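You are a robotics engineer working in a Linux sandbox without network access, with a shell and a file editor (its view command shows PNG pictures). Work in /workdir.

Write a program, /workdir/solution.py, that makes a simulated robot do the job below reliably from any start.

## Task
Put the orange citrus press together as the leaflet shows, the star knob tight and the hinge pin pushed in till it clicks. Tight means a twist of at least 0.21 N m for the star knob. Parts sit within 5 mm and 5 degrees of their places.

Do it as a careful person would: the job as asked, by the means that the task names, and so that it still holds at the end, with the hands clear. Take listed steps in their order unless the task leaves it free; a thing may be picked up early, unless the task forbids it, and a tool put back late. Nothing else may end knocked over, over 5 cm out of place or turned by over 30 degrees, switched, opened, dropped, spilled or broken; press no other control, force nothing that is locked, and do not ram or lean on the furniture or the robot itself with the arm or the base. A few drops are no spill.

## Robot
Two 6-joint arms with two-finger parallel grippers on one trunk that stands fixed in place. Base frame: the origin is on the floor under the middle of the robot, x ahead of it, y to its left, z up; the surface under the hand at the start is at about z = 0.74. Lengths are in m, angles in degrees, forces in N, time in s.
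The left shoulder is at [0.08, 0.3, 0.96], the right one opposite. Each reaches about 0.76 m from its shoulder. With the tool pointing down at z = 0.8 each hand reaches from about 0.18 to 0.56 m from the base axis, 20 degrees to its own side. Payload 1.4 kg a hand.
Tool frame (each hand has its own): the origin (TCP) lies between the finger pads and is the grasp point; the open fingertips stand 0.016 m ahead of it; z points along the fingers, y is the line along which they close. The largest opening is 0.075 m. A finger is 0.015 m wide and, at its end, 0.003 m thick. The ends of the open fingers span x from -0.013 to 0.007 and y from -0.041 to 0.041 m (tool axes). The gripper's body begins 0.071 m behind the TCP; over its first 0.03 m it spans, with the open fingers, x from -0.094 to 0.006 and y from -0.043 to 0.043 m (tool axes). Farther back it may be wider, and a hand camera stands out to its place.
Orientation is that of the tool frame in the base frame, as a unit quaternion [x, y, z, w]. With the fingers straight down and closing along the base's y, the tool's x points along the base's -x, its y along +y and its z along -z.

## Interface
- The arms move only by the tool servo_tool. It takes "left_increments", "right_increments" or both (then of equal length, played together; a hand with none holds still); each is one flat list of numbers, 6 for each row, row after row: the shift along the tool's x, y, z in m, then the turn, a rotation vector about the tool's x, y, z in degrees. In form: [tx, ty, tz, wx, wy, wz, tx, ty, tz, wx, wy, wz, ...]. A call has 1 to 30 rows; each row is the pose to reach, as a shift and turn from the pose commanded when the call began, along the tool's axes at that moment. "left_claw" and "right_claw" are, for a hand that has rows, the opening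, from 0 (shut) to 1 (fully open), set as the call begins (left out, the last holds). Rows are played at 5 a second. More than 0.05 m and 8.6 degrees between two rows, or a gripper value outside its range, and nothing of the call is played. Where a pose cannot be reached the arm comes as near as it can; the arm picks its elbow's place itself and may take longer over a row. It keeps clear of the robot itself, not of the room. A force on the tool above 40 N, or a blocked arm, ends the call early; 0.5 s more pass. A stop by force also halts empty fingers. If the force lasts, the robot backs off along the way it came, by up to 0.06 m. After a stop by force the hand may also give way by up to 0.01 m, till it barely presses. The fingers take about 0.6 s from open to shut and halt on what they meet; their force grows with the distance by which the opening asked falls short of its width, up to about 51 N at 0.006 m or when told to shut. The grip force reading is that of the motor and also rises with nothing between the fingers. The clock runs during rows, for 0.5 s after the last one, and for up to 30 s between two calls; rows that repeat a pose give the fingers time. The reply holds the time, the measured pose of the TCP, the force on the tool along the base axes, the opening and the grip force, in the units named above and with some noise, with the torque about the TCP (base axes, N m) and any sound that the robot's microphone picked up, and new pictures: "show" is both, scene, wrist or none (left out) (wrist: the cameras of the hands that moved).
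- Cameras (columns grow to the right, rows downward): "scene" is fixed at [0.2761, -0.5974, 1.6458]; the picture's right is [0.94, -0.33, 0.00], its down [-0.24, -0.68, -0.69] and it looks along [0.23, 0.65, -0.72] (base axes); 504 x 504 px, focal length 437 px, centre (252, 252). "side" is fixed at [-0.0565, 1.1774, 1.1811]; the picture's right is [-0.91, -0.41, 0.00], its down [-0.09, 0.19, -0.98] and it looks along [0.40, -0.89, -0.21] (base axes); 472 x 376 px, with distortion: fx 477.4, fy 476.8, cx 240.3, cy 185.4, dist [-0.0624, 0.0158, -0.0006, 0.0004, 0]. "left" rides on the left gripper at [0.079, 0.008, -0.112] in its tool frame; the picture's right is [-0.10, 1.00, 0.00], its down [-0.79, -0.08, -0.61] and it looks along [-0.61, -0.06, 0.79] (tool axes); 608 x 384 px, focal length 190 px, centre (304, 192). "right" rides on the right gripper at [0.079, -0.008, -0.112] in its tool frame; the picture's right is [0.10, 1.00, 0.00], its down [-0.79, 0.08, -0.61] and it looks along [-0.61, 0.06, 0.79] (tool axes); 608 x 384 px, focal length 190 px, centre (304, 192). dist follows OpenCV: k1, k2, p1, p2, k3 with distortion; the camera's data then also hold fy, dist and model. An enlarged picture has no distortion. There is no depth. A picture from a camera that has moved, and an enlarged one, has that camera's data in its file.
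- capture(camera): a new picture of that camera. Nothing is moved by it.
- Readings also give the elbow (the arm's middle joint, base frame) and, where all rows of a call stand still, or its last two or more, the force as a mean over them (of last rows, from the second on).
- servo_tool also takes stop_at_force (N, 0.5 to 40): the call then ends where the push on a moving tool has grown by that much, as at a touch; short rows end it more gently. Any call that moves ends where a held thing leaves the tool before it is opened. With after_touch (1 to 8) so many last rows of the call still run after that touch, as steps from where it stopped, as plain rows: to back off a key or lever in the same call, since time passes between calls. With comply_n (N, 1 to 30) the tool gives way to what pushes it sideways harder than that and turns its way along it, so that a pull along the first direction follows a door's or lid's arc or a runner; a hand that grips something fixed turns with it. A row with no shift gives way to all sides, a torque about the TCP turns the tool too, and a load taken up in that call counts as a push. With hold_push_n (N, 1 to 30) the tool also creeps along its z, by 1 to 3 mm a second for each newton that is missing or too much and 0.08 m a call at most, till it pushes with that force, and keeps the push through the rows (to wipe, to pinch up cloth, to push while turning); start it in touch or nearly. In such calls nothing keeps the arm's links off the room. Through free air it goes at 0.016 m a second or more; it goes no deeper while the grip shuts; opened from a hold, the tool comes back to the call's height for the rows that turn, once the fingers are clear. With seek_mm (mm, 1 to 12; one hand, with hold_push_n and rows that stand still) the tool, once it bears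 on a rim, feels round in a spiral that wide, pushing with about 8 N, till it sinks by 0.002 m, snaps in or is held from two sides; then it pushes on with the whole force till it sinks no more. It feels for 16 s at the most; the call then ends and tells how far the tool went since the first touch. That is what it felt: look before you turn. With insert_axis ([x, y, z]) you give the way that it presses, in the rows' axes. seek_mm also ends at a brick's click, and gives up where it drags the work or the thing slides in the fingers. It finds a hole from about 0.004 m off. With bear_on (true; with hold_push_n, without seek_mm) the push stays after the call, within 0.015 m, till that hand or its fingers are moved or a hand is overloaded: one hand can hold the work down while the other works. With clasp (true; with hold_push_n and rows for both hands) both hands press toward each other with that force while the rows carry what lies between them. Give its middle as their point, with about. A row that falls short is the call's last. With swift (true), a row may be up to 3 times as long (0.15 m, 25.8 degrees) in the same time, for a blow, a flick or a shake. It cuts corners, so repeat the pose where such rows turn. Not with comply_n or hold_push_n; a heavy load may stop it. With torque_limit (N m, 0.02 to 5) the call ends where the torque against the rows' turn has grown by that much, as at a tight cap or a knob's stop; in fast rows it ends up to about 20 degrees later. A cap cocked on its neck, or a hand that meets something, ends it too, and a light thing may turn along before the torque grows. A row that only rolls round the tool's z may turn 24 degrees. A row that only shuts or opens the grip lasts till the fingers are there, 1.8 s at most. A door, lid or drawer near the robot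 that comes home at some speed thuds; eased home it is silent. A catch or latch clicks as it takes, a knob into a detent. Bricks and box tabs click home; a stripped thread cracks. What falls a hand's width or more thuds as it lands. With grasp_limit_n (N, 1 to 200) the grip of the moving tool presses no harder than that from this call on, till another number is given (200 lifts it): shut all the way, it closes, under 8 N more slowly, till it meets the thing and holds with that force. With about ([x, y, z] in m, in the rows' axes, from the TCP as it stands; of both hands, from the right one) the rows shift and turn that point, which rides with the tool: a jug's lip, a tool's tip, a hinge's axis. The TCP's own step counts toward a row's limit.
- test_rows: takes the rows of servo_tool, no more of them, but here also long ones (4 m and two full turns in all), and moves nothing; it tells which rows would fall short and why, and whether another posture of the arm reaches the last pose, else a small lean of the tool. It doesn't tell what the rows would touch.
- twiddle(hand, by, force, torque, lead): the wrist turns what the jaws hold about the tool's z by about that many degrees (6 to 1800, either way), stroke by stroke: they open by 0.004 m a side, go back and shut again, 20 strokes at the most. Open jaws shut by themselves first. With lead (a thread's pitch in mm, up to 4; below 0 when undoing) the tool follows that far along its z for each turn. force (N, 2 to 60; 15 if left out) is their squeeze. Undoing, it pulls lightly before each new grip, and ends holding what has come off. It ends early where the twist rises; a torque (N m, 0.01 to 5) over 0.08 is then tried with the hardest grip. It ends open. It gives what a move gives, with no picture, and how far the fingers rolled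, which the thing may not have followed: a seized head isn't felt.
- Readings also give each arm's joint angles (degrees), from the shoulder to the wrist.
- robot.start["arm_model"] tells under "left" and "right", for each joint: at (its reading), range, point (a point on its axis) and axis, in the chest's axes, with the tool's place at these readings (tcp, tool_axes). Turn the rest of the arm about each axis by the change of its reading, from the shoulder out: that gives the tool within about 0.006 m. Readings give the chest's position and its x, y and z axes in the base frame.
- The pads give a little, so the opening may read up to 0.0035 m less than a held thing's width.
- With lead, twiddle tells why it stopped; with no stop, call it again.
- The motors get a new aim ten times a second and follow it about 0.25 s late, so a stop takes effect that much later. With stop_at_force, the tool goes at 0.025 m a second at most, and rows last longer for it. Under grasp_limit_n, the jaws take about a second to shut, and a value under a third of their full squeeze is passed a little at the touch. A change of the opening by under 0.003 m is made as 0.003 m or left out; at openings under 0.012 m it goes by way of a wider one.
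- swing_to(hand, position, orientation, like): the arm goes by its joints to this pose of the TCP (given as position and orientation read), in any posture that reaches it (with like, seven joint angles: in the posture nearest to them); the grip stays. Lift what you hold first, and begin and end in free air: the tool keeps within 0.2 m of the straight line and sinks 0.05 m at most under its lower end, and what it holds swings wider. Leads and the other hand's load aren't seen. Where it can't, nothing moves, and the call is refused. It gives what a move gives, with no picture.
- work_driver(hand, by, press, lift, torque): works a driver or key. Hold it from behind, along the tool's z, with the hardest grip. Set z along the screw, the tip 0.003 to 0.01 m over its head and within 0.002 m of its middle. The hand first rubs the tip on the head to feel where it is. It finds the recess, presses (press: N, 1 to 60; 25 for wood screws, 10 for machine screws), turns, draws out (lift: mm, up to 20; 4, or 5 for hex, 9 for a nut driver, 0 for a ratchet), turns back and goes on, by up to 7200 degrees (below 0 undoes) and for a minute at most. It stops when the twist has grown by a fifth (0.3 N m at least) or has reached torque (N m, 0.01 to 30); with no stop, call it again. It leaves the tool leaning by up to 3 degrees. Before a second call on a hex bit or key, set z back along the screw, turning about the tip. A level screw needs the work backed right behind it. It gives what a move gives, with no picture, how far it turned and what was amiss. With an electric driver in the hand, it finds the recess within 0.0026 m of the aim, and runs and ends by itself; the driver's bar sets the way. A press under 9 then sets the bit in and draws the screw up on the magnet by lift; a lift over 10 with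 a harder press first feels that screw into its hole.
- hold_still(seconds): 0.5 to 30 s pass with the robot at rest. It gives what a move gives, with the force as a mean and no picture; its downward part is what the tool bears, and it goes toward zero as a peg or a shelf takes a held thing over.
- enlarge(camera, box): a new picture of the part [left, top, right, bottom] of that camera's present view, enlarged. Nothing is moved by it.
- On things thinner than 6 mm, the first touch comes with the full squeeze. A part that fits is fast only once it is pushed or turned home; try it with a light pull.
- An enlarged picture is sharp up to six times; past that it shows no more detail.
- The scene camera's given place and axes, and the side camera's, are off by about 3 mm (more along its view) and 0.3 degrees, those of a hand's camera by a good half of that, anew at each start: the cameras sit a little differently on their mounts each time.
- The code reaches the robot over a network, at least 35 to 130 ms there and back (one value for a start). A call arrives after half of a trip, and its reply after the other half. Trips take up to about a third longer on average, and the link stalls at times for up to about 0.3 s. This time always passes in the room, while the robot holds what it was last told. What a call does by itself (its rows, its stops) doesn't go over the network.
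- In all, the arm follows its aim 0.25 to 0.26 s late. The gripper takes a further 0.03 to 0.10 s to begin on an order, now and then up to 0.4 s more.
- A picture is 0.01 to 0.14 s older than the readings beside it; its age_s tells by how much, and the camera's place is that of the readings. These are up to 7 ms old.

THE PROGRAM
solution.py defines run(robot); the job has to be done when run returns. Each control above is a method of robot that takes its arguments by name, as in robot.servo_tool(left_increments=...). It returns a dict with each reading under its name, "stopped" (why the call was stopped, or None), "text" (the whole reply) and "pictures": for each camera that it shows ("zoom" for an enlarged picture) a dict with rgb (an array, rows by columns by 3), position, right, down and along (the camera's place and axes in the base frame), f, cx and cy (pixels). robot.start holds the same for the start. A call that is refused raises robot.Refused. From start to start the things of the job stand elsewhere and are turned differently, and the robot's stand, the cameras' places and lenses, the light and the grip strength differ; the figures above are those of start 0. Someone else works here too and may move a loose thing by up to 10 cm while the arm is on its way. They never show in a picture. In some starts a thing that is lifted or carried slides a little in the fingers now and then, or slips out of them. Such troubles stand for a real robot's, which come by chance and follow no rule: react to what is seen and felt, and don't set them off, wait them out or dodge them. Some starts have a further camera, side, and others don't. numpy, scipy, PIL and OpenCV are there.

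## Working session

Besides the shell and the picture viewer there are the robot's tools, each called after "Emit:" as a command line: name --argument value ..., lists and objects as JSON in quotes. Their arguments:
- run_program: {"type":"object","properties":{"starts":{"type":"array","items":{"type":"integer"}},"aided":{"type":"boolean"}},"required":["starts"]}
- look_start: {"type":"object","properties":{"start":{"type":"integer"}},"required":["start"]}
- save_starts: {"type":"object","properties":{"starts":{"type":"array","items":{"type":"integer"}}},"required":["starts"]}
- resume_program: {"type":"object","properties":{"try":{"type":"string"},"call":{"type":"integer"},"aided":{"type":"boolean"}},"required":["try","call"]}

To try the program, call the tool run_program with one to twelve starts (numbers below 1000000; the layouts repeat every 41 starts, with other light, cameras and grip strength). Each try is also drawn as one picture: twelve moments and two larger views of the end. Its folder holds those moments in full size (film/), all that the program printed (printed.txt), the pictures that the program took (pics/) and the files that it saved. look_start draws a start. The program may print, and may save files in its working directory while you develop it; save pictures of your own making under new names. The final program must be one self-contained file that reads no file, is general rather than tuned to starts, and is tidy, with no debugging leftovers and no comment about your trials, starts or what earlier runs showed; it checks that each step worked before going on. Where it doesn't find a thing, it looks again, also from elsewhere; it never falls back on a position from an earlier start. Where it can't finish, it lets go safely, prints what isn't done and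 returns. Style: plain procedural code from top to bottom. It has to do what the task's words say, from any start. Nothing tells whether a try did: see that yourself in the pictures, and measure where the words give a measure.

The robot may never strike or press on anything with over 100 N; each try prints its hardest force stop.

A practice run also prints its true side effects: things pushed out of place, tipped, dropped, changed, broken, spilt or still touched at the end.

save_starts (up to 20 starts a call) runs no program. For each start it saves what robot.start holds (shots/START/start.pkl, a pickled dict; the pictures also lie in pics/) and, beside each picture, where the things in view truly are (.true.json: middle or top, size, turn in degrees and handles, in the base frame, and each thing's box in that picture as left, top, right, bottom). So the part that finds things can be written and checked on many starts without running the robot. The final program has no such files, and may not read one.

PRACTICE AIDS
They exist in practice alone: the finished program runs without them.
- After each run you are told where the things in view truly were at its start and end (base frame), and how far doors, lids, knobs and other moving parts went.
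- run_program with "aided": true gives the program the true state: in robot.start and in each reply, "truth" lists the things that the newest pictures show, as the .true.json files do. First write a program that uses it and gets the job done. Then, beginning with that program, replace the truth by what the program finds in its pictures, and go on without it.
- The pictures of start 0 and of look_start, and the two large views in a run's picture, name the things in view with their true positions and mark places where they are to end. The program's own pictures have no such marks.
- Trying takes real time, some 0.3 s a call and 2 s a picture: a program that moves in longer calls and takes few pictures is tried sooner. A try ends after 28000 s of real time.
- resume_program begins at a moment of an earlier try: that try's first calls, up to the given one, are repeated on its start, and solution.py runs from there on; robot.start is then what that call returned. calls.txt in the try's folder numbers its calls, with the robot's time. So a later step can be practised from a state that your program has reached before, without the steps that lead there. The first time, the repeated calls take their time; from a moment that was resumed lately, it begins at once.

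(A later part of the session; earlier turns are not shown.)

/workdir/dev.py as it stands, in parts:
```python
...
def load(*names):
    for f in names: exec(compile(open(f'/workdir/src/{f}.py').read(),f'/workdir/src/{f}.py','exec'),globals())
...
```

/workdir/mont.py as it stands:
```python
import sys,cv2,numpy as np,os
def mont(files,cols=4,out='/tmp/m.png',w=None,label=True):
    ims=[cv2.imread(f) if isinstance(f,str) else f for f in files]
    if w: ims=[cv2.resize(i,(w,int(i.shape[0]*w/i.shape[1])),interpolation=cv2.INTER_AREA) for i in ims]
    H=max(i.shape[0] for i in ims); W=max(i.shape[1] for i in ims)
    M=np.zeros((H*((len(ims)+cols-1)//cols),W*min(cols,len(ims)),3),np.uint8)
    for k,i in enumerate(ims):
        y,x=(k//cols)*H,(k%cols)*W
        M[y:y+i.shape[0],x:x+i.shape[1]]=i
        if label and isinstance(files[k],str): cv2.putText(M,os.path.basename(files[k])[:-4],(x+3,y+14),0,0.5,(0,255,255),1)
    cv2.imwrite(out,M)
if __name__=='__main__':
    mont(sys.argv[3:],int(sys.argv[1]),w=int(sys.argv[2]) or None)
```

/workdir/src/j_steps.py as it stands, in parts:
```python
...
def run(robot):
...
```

Emit:
run_program --starts '[40,534,537,540,544,547,551,555,558,561,564,568]' --aided false

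```text
start 40: the program ran to its end; ended at 821 s after 545 calls; force stops 0; side effects: none; picture: runs/043_start40/film.png
truly, at the start (base frame, m): citrus press stand middle [0.513, 0.164, 0.85], turned -30.0 degrees; ring arm middle [0.502, -0.069, 0.767], turned -86.0 degrees; juice funnel middle [0.66, -0.34, 0.769], turned 179.0 degrees; reamer cone middle [0.525, -0.282, 0.769], turned -62.0 degrees; fork head middle [0.403, -0.014, 0.767], turned -86.0 degrees; press lever middle [0.618, -0.077, 0.786], turned -86.0 degrees; star knob middle [0.389, -0.219, 0.76], turned 109.0 degrees; hinge pin middle [0.404, -0.102, 0.759], turned -86.0 degrees; parts board middle [0.522, -0.139, 0.744], turned -86.0 degrees; vent cap middle [0.52, -0.375, 0.75], turned -90.0 degrees; dried pineapple packet middle [0.4, 0.305, 0.753], turned -82.0 degrees; drying tray middle [0.422, -0.54, 0.756], turned -90.0 degrees; candied ginger tin middle [0.51, 0.308, 0.753], turned -105.0 degrees; filler cap middle [0.38, 0.39, 0.749], turned -90.0 degrees
truly, at the end (base frame, m): citrus press stand middle [0.406, 0.16, 0.85], turned 0.0 degrees; ring arm middle [0.407, 0.16, 0.87], turned 0.0 degrees; juice funnel middle [0.433, 0.16, 0.857], turned -76.0 degrees; reamer cone middle [0.435, 0.161, 0.887], turned -15.0 degrees; fork head middle [0.36, 0.16, 0.93], turned 0.0 degrees; press lever middle [0.468, 0.16, 0.906], turned 0.0 degrees; star knob middle [0.348, 0.16, 0.959], turned 159.0 degrees; hinge pin middle [0.378, 0.152, 0.933], turned 0.0 degrees

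start 534: the program ran to its end; ended at 703 s after 469 calls; force stops 0; side effects: none; picture: runs/043_start534/film.png
truly, at the start (base frame, m): citrus press stand middle [0.426, 0.183, 0.85], turned -7.0 degrees; ring arm middle [0.445, -0.019, 0.767], turned -90.0 degrees; juice funnel middle [0.602, -0.222, 0.774], turned 7.0 degrees; reamer cone middle [0.354, -0.225, 0.769], turned 3.0 degrees; fork head middle [0.35, 0.043, 0.767], turned -90.0 degrees; press lever middle [0.59, 0.053, 0.786], turned -83.0 degrees; star knob middle [0.348, -0.13, 0.76], turned -90.0 degrees; hinge pin middle [0.345, -0.045, 0.759], turned -90.0 degrees; parts board middle [0.46, -0.09, 0.744], turned -90.0 degrees; dried pineapple packet middle [0.35, 0.355, 0.753], turned -82.0 degrees; vent cap middle [0.47, -0.325, 0.75], turned -90.0 degrees; candied ginger tin middle [0.46, 0.358, 0.753], turned -105.0 degrees; filler cap middle [0.33, 0.44, 0.749], turned -90.0 degrees; chard marker middle [0.415, 0.475, 0.775], turned -90.0 degrees; berry bar middle [0.565, 0.35, 0.75], turned -96.0 degrees; kale marker middle [0.465, 0.475, 0.775], turned -90.0 degrees
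truly, at the end (base frame, m): citrus press stand middle [0.37, 0.184, 0.85], turned 1.0 degrees; ring arm middle [0.371, 0.184, 0.87], turned 1.0 degrees; juice funnel middle [0.398, 0.184, 0.857], turned 64.0 degrees; reamer cone middle [0.4, 0.183, 0.887], turned -15.0 degrees; fork head middle [0.324, 0.183, 0.93], turned 0.0 degrees; press lever middle [0.432, 0.184, 0.906], turned 0.0 degrees; star knob middle [0.312, 0.183, 0.959], turned -80.0 degrees; hinge pin middle [0.342, 0.176, 0.933], turned 1.0 degrees; level float middle [0.325, 0.515, 0.781], turned -90.0 degrees

start 537: the program ran to its end; ended at 789 s after 536 calls; force stops 0; side effects: none; picture: runs/043_start537/film.png
truly, at the start (base frame, m): citrus press stand middle [0.552, 0.111, 0.85], turned 21.0 degrees; ring arm middle [0.475, -0.119, 0.767], turned -89.0 degrees; juice funnel middle [0.624, -0.351, 0.774], turned -40.0 degrees; reamer cone middle [0.472, -0.325, 0.769], turned 85.0 degrees; fork head middle [0.38, -0.059, 0.767], turned -89.0 degrees; press lever middle [0.607, -0.126, 0.786], turned -100.0 degrees; star knob middle [0.367, -0.282, 0.76], turned -69.0 degrees; hinge pin middle [0.376, -0.147, 0.759], turned -89.0 degrees; parts board middle [0.491, -0.19, 0.744], turned -89.0 degrees; dried pineapple packet middle [0.4, 0.255, 0.753], turned -82.0 degrees; vent cap middle [0.52, -0.425, 0.75], turned -90.0 degrees; filler cap middle [0.38, 0.34, 0.749], turned -90.0 degrees; candied ginger tin middle [0.51, 0.258, 0.753], turned -105.0 degrees; chard marker middle [0.465, 0.375, 0.775], turned -90.0 degrees; drying tray middle [0.422, -0.59, 0.756], turned -90.0 degrees; level float middle [0.375, 0.415, 0.781], turned -90.0 degrees
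truly, at the end (base frame, m): citrus press stand middle [0.396, 0.112, 0.85], turned 1.0 degrees; ring arm middle [0.396, 0.112, 0.87], turned 1.0 degrees; juice funnel middle [0.423, 0.113, 0.857], turned 21.0 degrees; reamer cone middle [0.425, 0.114, 0.887], turned 91.0 degrees; fork head middle [0.35, 0.111, 0.93], turned 1.0 degrees; press lever middle [0.457, 0.112, 0.906], turned 1.0 degrees; star knob middle [0.338, 0.111, 0.959], turned -30.0 degrees; hinge pin middle [0.368, 0.104, 0.933], turned 0.0 degrees

start 540: the program ran to its end; ended at 722 s after 553 calls; force stops 0; side effects: none; picture: runs/043_start540/film.png
truly, at the start (base frame, m): citrus press stand middle [0.386, 0.214, 0.85], turned -147.0 degrees; ring arm middle [0.357, -0.018, 0.767], turned -93.0 degrees; juice funnel middle [0.454, -0.298, 0.769], turned -26.0 degrees; reamer cone middle [0.311, -0.23, 0.769], turned 91.0 degrees; fork head middle [0.264, 0.047, 0.767], turned -93.0 degrees; press lever middle [0.471, -0.039, 0.786], turned -93.0 degrees; star knob middle [0.305, -0.134, 0.76], turned 169.0 degrees; hinge pin middle [0.256, -0.04, 0.759], turned -93.0 degrees; parts board middle [0.368, -0.09, 0.744], turned -93.0 degrees; vent cap middle [0.37, -0.325, 0.75], turned -90.0 degrees; dried pineapple packet middle [0.25, 0.355, 0.753], turned -82.0 degrees; candied ginger tin middle [0.36, 0.358, 0.753], turned -105.0 degrees; berry bar middle [0.465, 0.35, 0.75], turned -96.0 degrees; filler cap middle [0.23, 0.44, 0.749], turned -90.0 degrees; lamp post middle [0.481, 0.448, 0.835], turned -90.0 degrees; chard marker middle [0.315, 0.475, 0.775], turned -90.0 degrees
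truly, at the end (base frame, m): citrus press stand middle [0.308, 0.203, 0.85], turned 0.0 degrees; ring arm middle [0.309, 0.203, 0.87], turned 0.0 degrees; juice funnel middle [0.336, 0.203, 0.857], turned 98.0 degrees; reamer cone middle [0.336, 0.203, 0.887], turned 75.0 degrees; fork head middle [0.263, 0.204, 0.93], turned 0.0 degrees; press lever middle [0.37, 0.203, 0.906], turned 0.0 degrees; star knob middle [0.25, 0.204, 0.959], turned 37.0 degrees; hinge pin middle [0.28, 0.196, 0.933], turned 0.0 degrees; level float middle [0.225, 0.515, 0.781], turned -90.0 degrees; filler cap middle [0.23, 0.44, 0.749], turned -90.0 degrees; drying tray middle [0.272, -0.49, 0.756], turned -90.0 degrees; dried pineapple packet middle [0.25, 0.355, 0.753], turned -82.0 degrees; chard marker middle [0.315, 0.475, 0.775], turned -90.0 degrees

start 544: the program ran to its end; ended at 860 s after 559 calls; force stops 0; side effects: none; picture: runs/043_start544/film.png
truly, at the start (base frame, m): citrus press stand middle [0.515, 0.265, 0.85], turned -94.0 degrees; ring arm middle [0.486, 0.035, 0.767], turned -86.0 degrees; juice funnel middle [0.659, -0.225, 0.769], turned -103.0 degrees; reamer cone middle [0.486, -0.16, 0.769], turned -13.0 degrees; fork head middle [0.387, 0.09, 0.767], turned -86.0 degrees; press lever middle [0.64, 0.048, 0.786], turned 58.0 degrees; star knob middle [0.377, -0.167, 0.76], turned 85.0 degrees; hinge pin middle [0.387, 0.002, 0.759], turned -86.0 degrees; drying tray middle [0.422, -0.44, 0.756], turned -90.0 degrees; dried pineapple packet middle [0.4, 0.405, 0.753], turned -82.0 degrees; vent cap middle [0.52, -0.275, 0.75], turned -90.0 degrees; dryer lid middle [0.418, -0.71, 0.758], turned -90.0 degrees;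 parts board middle [0.505, -0.035, 0.744], turned -86.0 degrees; drying tray middle [0.617, -0.44, 0.756], turned -90.0 degrees; candied ginger tin middle [0.51, 0.408, 0.753], turned -105.0 degrees; filler cap middle [0.38, 0.49, 0.749], turned -90.0 degrees
truly, at the end (base frame, m): citrus press stand middle [0.407, 0.264, 0.85], turned 0.0 degrees; ring arm middle [0.408, 0.264, 0.87], turned 0.0 degrees; juice funnel middle [0.434, 0.263, 0.857], turned -24.0 degrees; reamer cone middle [0.435, 0.263, 0.887], turned 89.0 degrees; fork head middle [0.362, 0.264, 0.93], turned 0.0 degrees; press lever middle [0.469, 0.264, 0.906], turned 0.0 degrees; star knob middle [0.349, 0.264, 0.959], turned 178.0 degrees; hinge pin middle [0.38, 0.256, 0.933], turned 0.0 degrees

start 547: the program ran to its end; ended at 780 s after 511 calls; force stops 0; side effects: none; picture: runs/043_start547/film.png
truly, at the start (base frame, m): citrus press stand middle [0.288, 0.218, 0.85], turned 157.0 degrees; ring arm middle [0.319, -0.021, 0.767], turned -91.0 degrees; juice funnel middle [0.474, -0.205, 0.774], turned 87.0 degrees; reamer cone middle [0.246, -0.215, 0.769], turned -158.0 degrees; fork head middle [0.225, 0.043, 0.767], turned -91.0 degrees; press lever middle [0.433, -0.039, 0.786], turned -91.0 degrees; star knob middle [0.217, -0.089, 0.76], turned -167.0 degrees; hinge pin middle [0.218, -0.044, 0.759], turned -91.0 degrees; parts board middle [0.332, -0.092, 0.744], turned -91.0 degrees; candied ginger tin middle [0.36, 0.358, 0.753], turned -105.0 degrees; dried pineapple packet middle [0.25, 0.355, 0.753], turned -82.0 degrees; berry bar middle [0.465, 0.35, 0.75], turned -96.0 degrees; lamp post middle [0.481, 0.448, 0.835], turned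 -90.0 degrees; vent cap middle [0.37, -0.325, 0.75], turned -90.0 degrees; chard marker middle [0.315, 0.475, 0.775], turned -90.0 degrees; kale marker middle [0.365, 0.475, 0.775], turned -90.0 degrees
truly, at the end (base frame, m): citrus press stand middle [0.312, 0.209, 0.85], turned 2.0 degrees; ring arm middle [0.313, 0.209, 0.87], turned 2.0 degrees; juice funnel middle [0.338, 0.211, 0.857], turned 178.0 degrees; reamer cone middle [0.339, 0.211, 0.887], turned -89.0 degrees; fork head middle [0.266, 0.208, 0.93], turned 2.0 degrees; press lever middle [0.373, 0.21, 0.906], turned 1.0 degrees; star knob middle [0.254, 0.207, 0.959], turned -83.0 degrees; hinge pin middle [0.284, 0.201, 0.933], turned 2.0 degrees; level float middle [0.225, 0.515, 0.781], turned -90.0 degrees; filler cap middle [0.23, 0.44, 0.749], turned -90.0 degrees; drying tray middle [0.272, -0.49, 0.756], turned -90.0 degrees; dried pineapple packet middle [0.25, 0.355, 0.753], turned -82.0 degrees; chard marker middle [0.315, 0.475, 0.775], turned -90.0 degrees

start 551: the program ran to its end; ended at 702 s after 512 calls; force stops 0; side effects: none; picture: runs/043_start551/film.png
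truly, at the start (base frame, m): citrus press stand middle [0.455, 0.212, 0.85], turned 106.0 degrees; ring arm middle [0.427, -0.029, 0.767], turned -89.0 degrees; juice funnel middle [0.495, -0.231, 0.774], turned 108.0 degrees; reamer cone middle [0.356, -0.227, 0.769], turned -13.0 degrees; fork head middle [0.332, 0.031, 0.767], turned -89.0 degrees; press lever middle [0.543, -0.043, 0.786], turned -89.0 degrees; star knob middle [0.302, -0.123, 0.76], turned 103.0 degrees; hinge pin middle [0.328, -0.057, 0.759], turned -89.0 degrees; parts board middle [0.443, -0.1, 0.744], turned -89.0 degrees; vent cap middle [0.42, -0.325, 0.75], turned -90.0 degrees; dried pineapple packet middle [0.3, 0.355, 0.753], turned -82.0 degrees; candied ginger tin middle [0.41, 0.358, 0.753], turned -105.0 degrees; berry bar middle [0.515, 0.35, 0.75], turned -96.0 degrees; filler cap middle [0.28, 0.44, 0.749], turned -90.0 degrees; chard marker middle [0.365, 0.475, 0.775], turned -90.0 degrees; kale marker middle [0.415, 0.475, 0.775], turned -90.0 degrees
truly, at the end (base frame, m): citrus press stand middle [0.357, 0.204, 0.85], turned 0.0 degrees; ring arm middle [0.358, 0.204, 0.87], turned 0.0 degrees; juice funnel middle [0.384, 0.205, 0.857], turned 126.0 degrees; reamer cone middle [0.387, 0.206, 0.887], turned 30.0 degrees; fork head middle [0.312, 0.204, 0.93], turned 0.0 degrees; press lever middle [0.419, 0.206, 0.906], turned 1.0 degrees; star knob middle [0.299, 0.204, 0.959], turned -18.0 degrees; hinge pin middle [0.33, 0.196, 0.933], turned 0.0 degrees; level float middle [0.275, 0.515, 0.781], turned -90.0 degrees; filler cap middle [0.28, 0.44, 0.749], turned -90.0 degrees; dried pineapple packet middle [0.3, 0.355, 0.753], turned -82.0 degrees

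start 555: the program ran to its end; ended at 898 s after 587 calls; force stops 0; side effects: none; picture: runs/043_start555/film.png
truly, at the start (base frame, m): citrus press stand middle [0.484, 0.227, 0.85], turned 159.0 degrees; ring arm middle [0.441, 0.001, 0.767], turned -90.0 degrees; juice funnel middle [0.545, -0.19, 0.774], turned -90.0 degrees; reamer cone middle [0.419, -0.194, 0.769], turned 112.0 degrees; fork head middle [0.346, 0.063, 0.767], turned -90.0 degrees; press lever middle [0.556, -0.015, 0.786], turned -90.0 degrees; star knob middle [0.306, -0.186, 0.76], turned 98.0 degrees; hinge pin middle [0.341, -0.025, 0.759], turned -90.0 degrees; parts board middle [0.456, -0.07, 0.744], turned -90.0 degrees; dried pineapple packet middle [0.35, 0.355, 0.753], turned -82.0 degrees; candied ginger tin middle [0.46, 0.358, 0.753], turned -105.0 degrees; vent cap middle [0.47, -0.325, 0.75], turned -90.0 degrees; filler cap middle [0.33, 0.44, 0.749], turned -90.0 degrees; berry bar middle [0.565, 0.35, 0.75], turned -96.0 degrees; chard marker middle [0.415, 0.475, 0.775], turned -90.0 degrees; kale marker middle [0.465, 0.475, 0.775], turned -90.0 degrees
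truly, at the end (base frame, m): citrus press stand middle [0.361, 0.238, 0.85], turned 2.0 degrees; ring arm middle [0.362, 0.238, 0.87], turned 2.0 degrees; juice funnel middle [0.388, 0.24, 0.857], turned -53.0 degrees; reamer cone middle [0.39, 0.239, 0.887], turned 151.0 degrees; fork head middle [0.316, 0.236, 0.93], turned 2.0 degrees; press lever middle [0.423, 0.238, 0.906], turned 1.0 degrees; star knob middle [0.303, 0.236, 0.959], turned 46.0 degrees; hinge pin middle [0.334, 0.229, 0.933], turned 2.0 degrees; level float middle [0.325, 0.515, 0.781], turned -90.0 degrees

start 558: the program ran to its end; ended at 756 s after 546 calls; force stops 0; side effects: none; picture: runs/043_start558/film.png
truly, at the start (base frame, m): citrus press stand middle [0.529, 0.165, 0.85], turned -90.0 degrees; ring arm middle [0.443, -0.076, 0.767], turned -89.0 degrees; juice funnel middle [0.574, -0.286, 0.774], turned 116.0 degrees; reamer cone middle [0.379, -0.315, 0.769], turned 175.0 degrees; fork head middle [0.347, -0.016, 0.767], turned -89.0 degrees; press lever middle [0.597, -0.099, 0.786], turned 103.0 degrees; star knob middle [0.343, -0.17, 0.76], turned 135.0 degrees; hinge pin middle [0.343, -0.104, 0.759], turned -89.0 degrees; parts board middle [0.459, -0.147, 0.744], turned -89.0 degrees; dried pineapple packet middle [0.35, 0.305, 0.753], turned -82.0 degrees; vent cap middle [0.47, -0.375, 0.75], turned -90.0 degrees; candied ginger tin middle [0.46, 0.308, 0.753], turned -105.0 degrees; filler cap middle [0.33, 0.39, 0.749], turned -90.0 degrees; chard marker middle [0.415, 0.425, 0.775], turned -90.0 degrees
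truly, at the end (base frame, m): citrus press stand middle [0.366, 0.152, 0.85], turned -1.0 degrees; ring arm middle [0.367, 0.152, 0.87], turned -1.0 degrees; juice funnel middle [0.393, 0.152, 0.857], turned 174.0 degrees; reamer cone middle [0.395, 0.153, 0.887], turned -60.0 degrees; fork head middle [0.32, 0.152, 0.93], turned -1.0 degrees; press lever middle [0.428, 0.152, 0.906], turned 0.0 degrees; star knob middle [0.308, 0.153, 0.959], turned 144.0 degrees; hinge pin middle [0.338, 0.145, 0.933], turned -1.0 degrees; level float middle [0.325, 0.465, 0.781], turned -90.0 degrees

start 561: the program ran to its end; ended at 893 s after 558 calls; force stops 0; side effects: none; picture: runs/043_start561/film.png
truly, at the start (base frame, m): citrus press stand middle [0.531, 0.226, 0.85], turned -15.0 degrees; ring arm middle [0.48, -0.017, 0.767], turned -88.0 degrees; juice funnel middle [0.674, -0.212, 0.769], turned -119.0 degrees; reamer cone middle [0.412, -0.249, 0.769], turned -179.0 degrees; fork head middle [0.383, 0.042, 0.767], turned -88.0 degrees; press lever middle [0.649, -0.013, 0.785], turned 117.0 degrees; star knob middle [0.49, -0.254, 0.76], turned -42.0 degrees; hinge pin middle [0.381, -0.046, 0.759], turned -88.0 degrees; drying tray middle [0.422, -0.49, 0.756], turned -90.0 degrees; dried pineapple packet middle [0.4, 0.355, 0.753], turned -82.0 degrees; vent cap middle [0.52, -0.325, 0.75], turned -90.0 degrees; candied ginger tin middle [0.51, 0.358, 0.753], turned -105.0 degrees; filler cap middle [0.38, 0.44, 0.749], turned -90.0 degrees; dryer lid middle [0.418, -0.76, 0.758], turned -90.0 degrees; parts board middle [0.497, -0.087, 0.744], turned -88.0 degrees; drying tray middle [0.617, -0.49, 0.756], turned -90.0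 degrees
truly, at the end (base frame, m): citrus press stand middle [0.395, 0.225, 0.85], turned 1.0 degrees; ring arm middle [0.396, 0.226, 0.87], turned 1.0 degrees; juice funnel middle [0.422, 0.227, 0.857], turned -88.0 degrees; reamer cone middle [0.424, 0.228, 0.887], turned -74.0 degrees; fork head middle [0.349, 0.225, 0.93], turned 1.0 degrees; press lever middle [0.456, 0.225, 0.906], turned 0.0 degrees; star knob middle [0.337, 0.224, 0.959], turned 110.0 degrees; hinge pin middle [0.367, 0.217, 0.933], turned 1.0 degrees

start 564: the program ran to its end; ended at 860 s after 558 calls; force stops 0; side effects: none; picture: runs/043_start564/film.png
truly, at the start (base frame, m): citrus press stand middle [0.473, 0.238, 0.85], turned 9.0 degrees; ring arm middle [0.484, -0.034, 0.767], turned -88.0 degrees; juice funnel middle [0.662, -0.256, 0.769], turned 6.0 degrees; reamer cone middle [0.408, -0.22, 0.769], turned 24.0 degrees; fork head middle [0.385, 0.052, 0.767], turned -87.0 degrees; press lever middle [0.644, 0.012, 0.786], turned 85.0 degrees; star knob middle [0.448, 0.14, 0.751], turned -122.0 degrees; hinge pin middle [0.384, -0.036, 0.759], turned -87.0 degrees; dried pineapple packet middle [0.4, 0.355, 0.753], turned -82.0 degrees; drying tray middle [0.422, -0.49, 0.756], turned -90.0 degrees; filler cap middle [0.38, 0.44, 0.749], turned -90.0 degrees; candied ginger tin middle [0.51, 0.358, 0.753], turned -105.0 degrees; vent cap middle [0.52, -0.325, 0.75], turned -90.0 degrees; chard marker middle [0.465, 0.475, 0.775], turned -90.0 degrees; level float middle [0.375, 0.515, 0.781], turned -90.0 degrees; kale marker middle [0.515, 0.475, 0.775], turned -90.0 degrees
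truly, at the end (base frame, m): citrus press stand middle [0.407, 0.229, 0.85], turned 0.0 degrees; ring arm middle [0.408, 0.23, 0.87], turned 0.0 degrees; juice funnel middle [0.434, 0.229, 0.857], turned 51.0 degrees; reamer cone middle [0.435, 0.228, 0.887], turned 134.0 degrees; fork head middle [0.361, 0.229, 0.93], turned 0.0 degrees; press lever middle [0.468, 0.228, 0.906], turned -1.0 degrees; star knob middle [0.349, 0.229, 0.959], turned 49.0 degrees; hinge pin middle [0.379, 0.222, 0.933], turned 0.0 degrees

start 568: the program ran to its end; ended at 911 s after 589 calls; force stops 0; side effects: none; picture: runs/043_start568/film.png
truly, at the start (base frame, m): citrus press stand middle [0.365, 0.185, 0.85], turned 171.0 degrees; ring arm middle [0.329, -0.082, 0.767], turned -88.0 degrees; juice funnel middle [0.522, -0.257, 0.769], turned -61.0 degrees; reamer cone middle [0.319, -0.244, 0.769], turned -88.0 degrees; fork head middle [0.233, -0.023, 0.767], turned -88.0 degrees; press lever middle [0.495, -0.015, 0.786], turned -80.0 degrees; star knob middle [0.182, -0.289, 0.754], turned 96.0 degrees; hinge pin middle [0.23, -0.111, 0.759], turned -88.0 degrees; parts board middle [0.346, -0.153, 0.744], turned -88.0 degrees; candied ginger tin middle [0.36, 0.308, 0.753], turned -105.0 degrees; dried pineapple packet middle [0.25, 0.305, 0.753], turned -82.0 degrees; berry bar middle [0.465, 0.3, 0.75], turned -96.0 degrees; vent cap middle [0.37, -0.375, 0.75], turned -90.0 degrees; lamp post middle [0.481, 0.398, 0.835], turned -90.0 degrees; filler cap middle [0.23, 0.39, 0.749], turned -90.0 degrees; chard marker middle [0.315, 0.425, 0.775], turned -90.0 degrees
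truly, at the end (base frame, m): citrus press stand middle [0.356, 0.144, 0.85], turned 0.0 degrees; ring arm middle [0.357, 0.144, 0.87], turned 0.0 degrees; juice funnel middle [0.384, 0.145, 0.857], turned -45.0 degrees; reamer cone middle [0.385, 0.143, 0.887], turned -120.0 degrees; fork head middle [0.311, 0.144, 0.93], turned 0.0 degrees; press lever middle [0.418, 0.144, 0.906], turned 0.0 degrees; star knob middle [0.298, 0.144, 0.959], turned 143.0 degrees; hinge pin middle [0.328, 0.136, 0.933], turned 0.0 degrees; level float middle [0.225, 0.465, 0.781], turned -90.0 degrees; filler cap middle [0.23, 0.39, 0.749], turned -90.0 degrees; drying tray middle [0.272, -0.54, 0.756], turned -90.0 degrees; dried pineapple packet middle [0.25, 0.305, 0.753], turned -82.0 degrees; chard marker middle [0.315, 0.425, 0.775], turned -90.0 degrees; garden deck middle [0.245, 0.7, 0.751], turned -90.0 degrees
```

```bash
cd /workdir; for d in runs/043_start*; do echo "$d printed: [$(cat $d/printed.txt)]"; done; ls runs/043_start40 runs/043_start40/film | head -30; sed -n 1,5p runs/043_start40/calls.txt; md5sum solution.py runs/043_start40/solution.py
```

```text
runs/043_start40 printed: []
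runs/043_start534 printed: []
runs/043_start537 printed: []
runs/043_start540 printed: []
runs/043_start544 printed: []
runs/043_start547 printed: []
runs/043_start551 printed: []
runs/043_start555 printed: []
runs/043_start558 printed: []
runs/043_start561 printed: []
runs/043_start564 printed: []
runs/043_start568 printed: []
runs/043_start40:
calls.txt
film
film.png
pics
printed.txt
solution.py

runs/043_start40/film:
00_0s.png
01_43s.png
02_69s.png
03_104s.png
04_149s.png
05_186s.png
06_266s.png
07_337s.png
08_467s.png
09_650s.png
10_721s.png
11_821s.png
1 0.8 s servo_tool
2 2.3 s servo_tool
3 7.8 s servo_tool
4 12.6 s servo_tool
5 12.7 s enlarge
833e7d2ad815066e656cafb51335f8ee  solution.py
833e7d2ad815066e656cafb51335f8ee  runs/043_start40/solution.py
```

View /workdir/runs/043_start40/film.png

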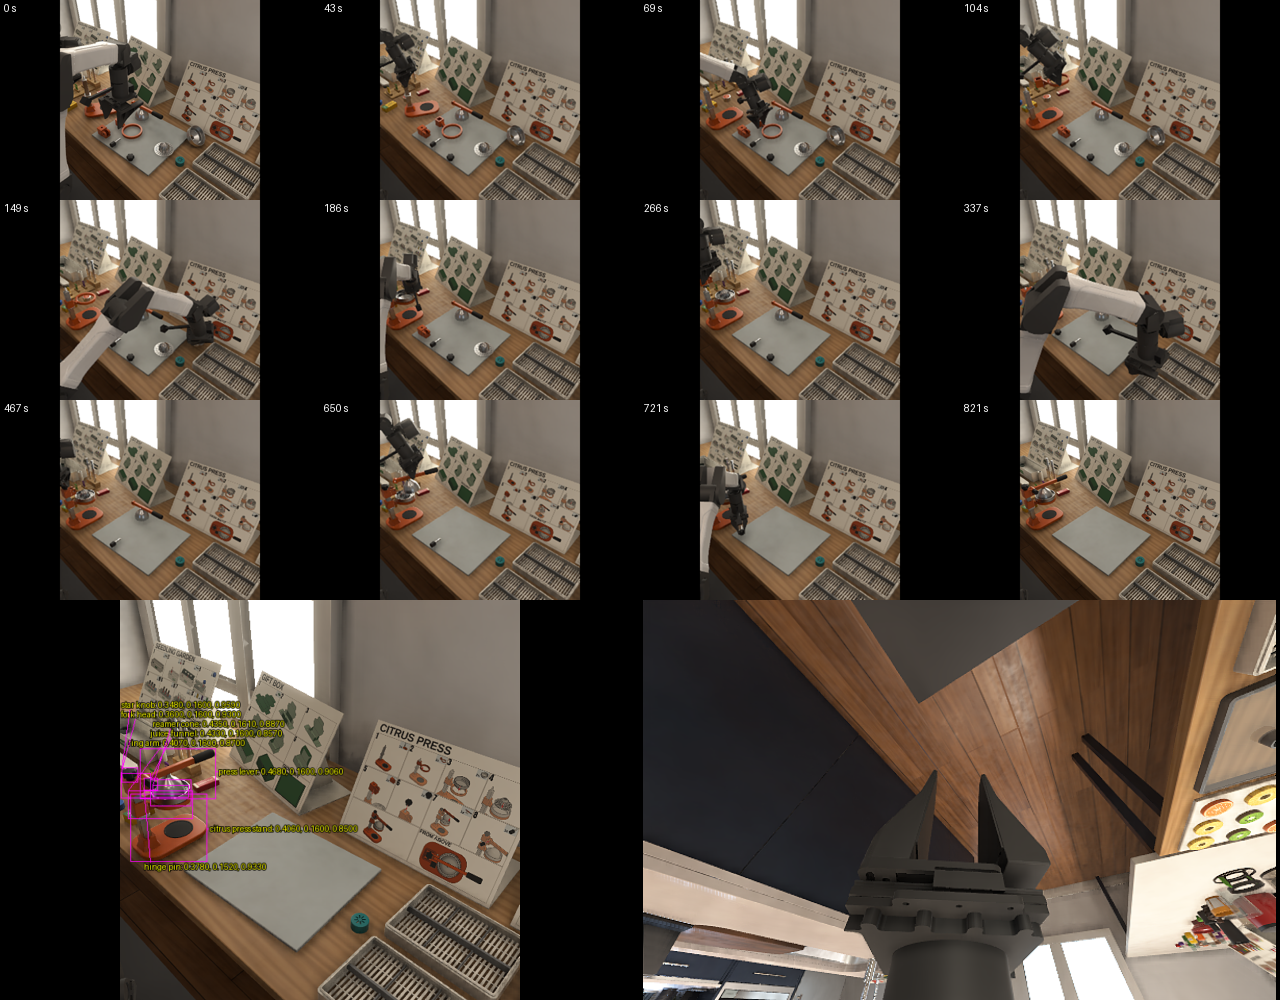

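```bash
cd /workdir; ls runs/043_start40/pics | head -8; python3 - <<'P'
import glob,json,os
for d in sorted(glob.glob('runs/043_start*')):
    out=[]
    for j in sorted(glob.glob(d+'/pics/*.json')):
        if 'true' in j: continue
        c=json.load(open(j)); f=c.get('f') or c.get('focal_length') or c.get('fx')
        if f is None: print(c); raise SystemExit
        if f<200 and 'zoom' in j: out.append(os.path.basename(j)[:3])
    print(d,out)
P
python3 mont.py 4 400 $(for d in runs/043_start*; do ls $d/film/11_*; done)
```

```text
000_left.json
000_left.png
000_right.json
000_right.png
000_scene.json
000_scene.png
000_side.json
000_side.png
runs/043_start40 ['092']
runs/043_start534 []
runs/043_start537 ['420']
runs/043_start540 []
runs/043_start544 []
runs/043_start547 ['314']
runs/043_start551 ['262']
runs/043_start555 ['356']
runs/043_start558 []
runs/043_start561 ['273']
runs/043_start564 []
runs/043_start568 ['304', '321']
```

View /tmp/m.png

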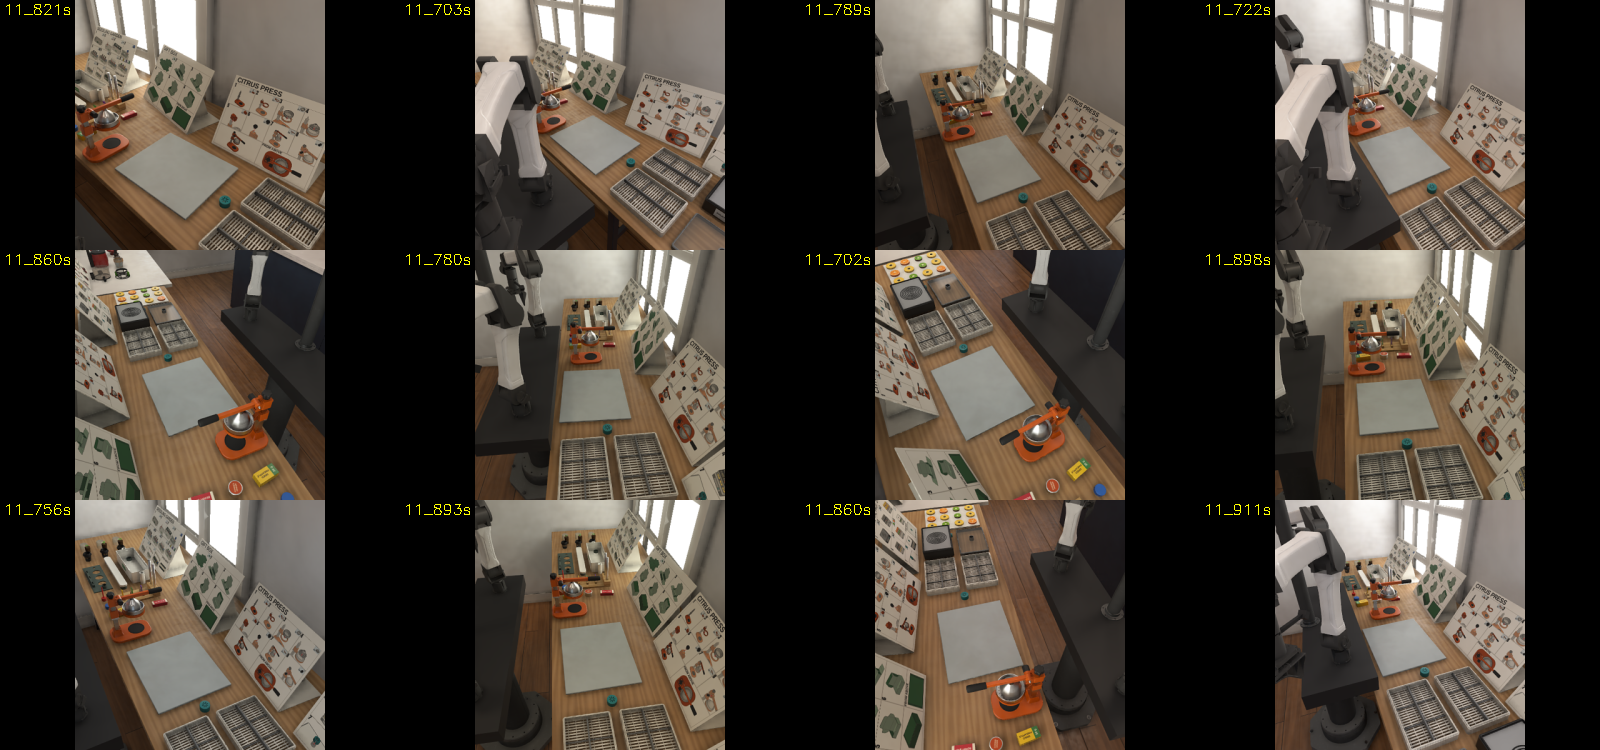

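```bash
cd /workdir; python3 - <<'P'
import glob,os,subprocess
L=[]
for s,c in ((40,92),(537,420),(547,314),(551,262),(555,356),(561,273),(568,304),(568,321)):
    P=sorted(glob.glob(f'runs/043_start{s}/pics/*zoom*.png'))
    k=[i for i,p in enumerate(P) if os.path.basename(p).startswith('%03d'%c)][0]
    L+=P[k-3:k+2]
subprocess.run(['python3','mont.py','5','320']+L)
P
```

```text
(no output)
```

View /tmp/m.png

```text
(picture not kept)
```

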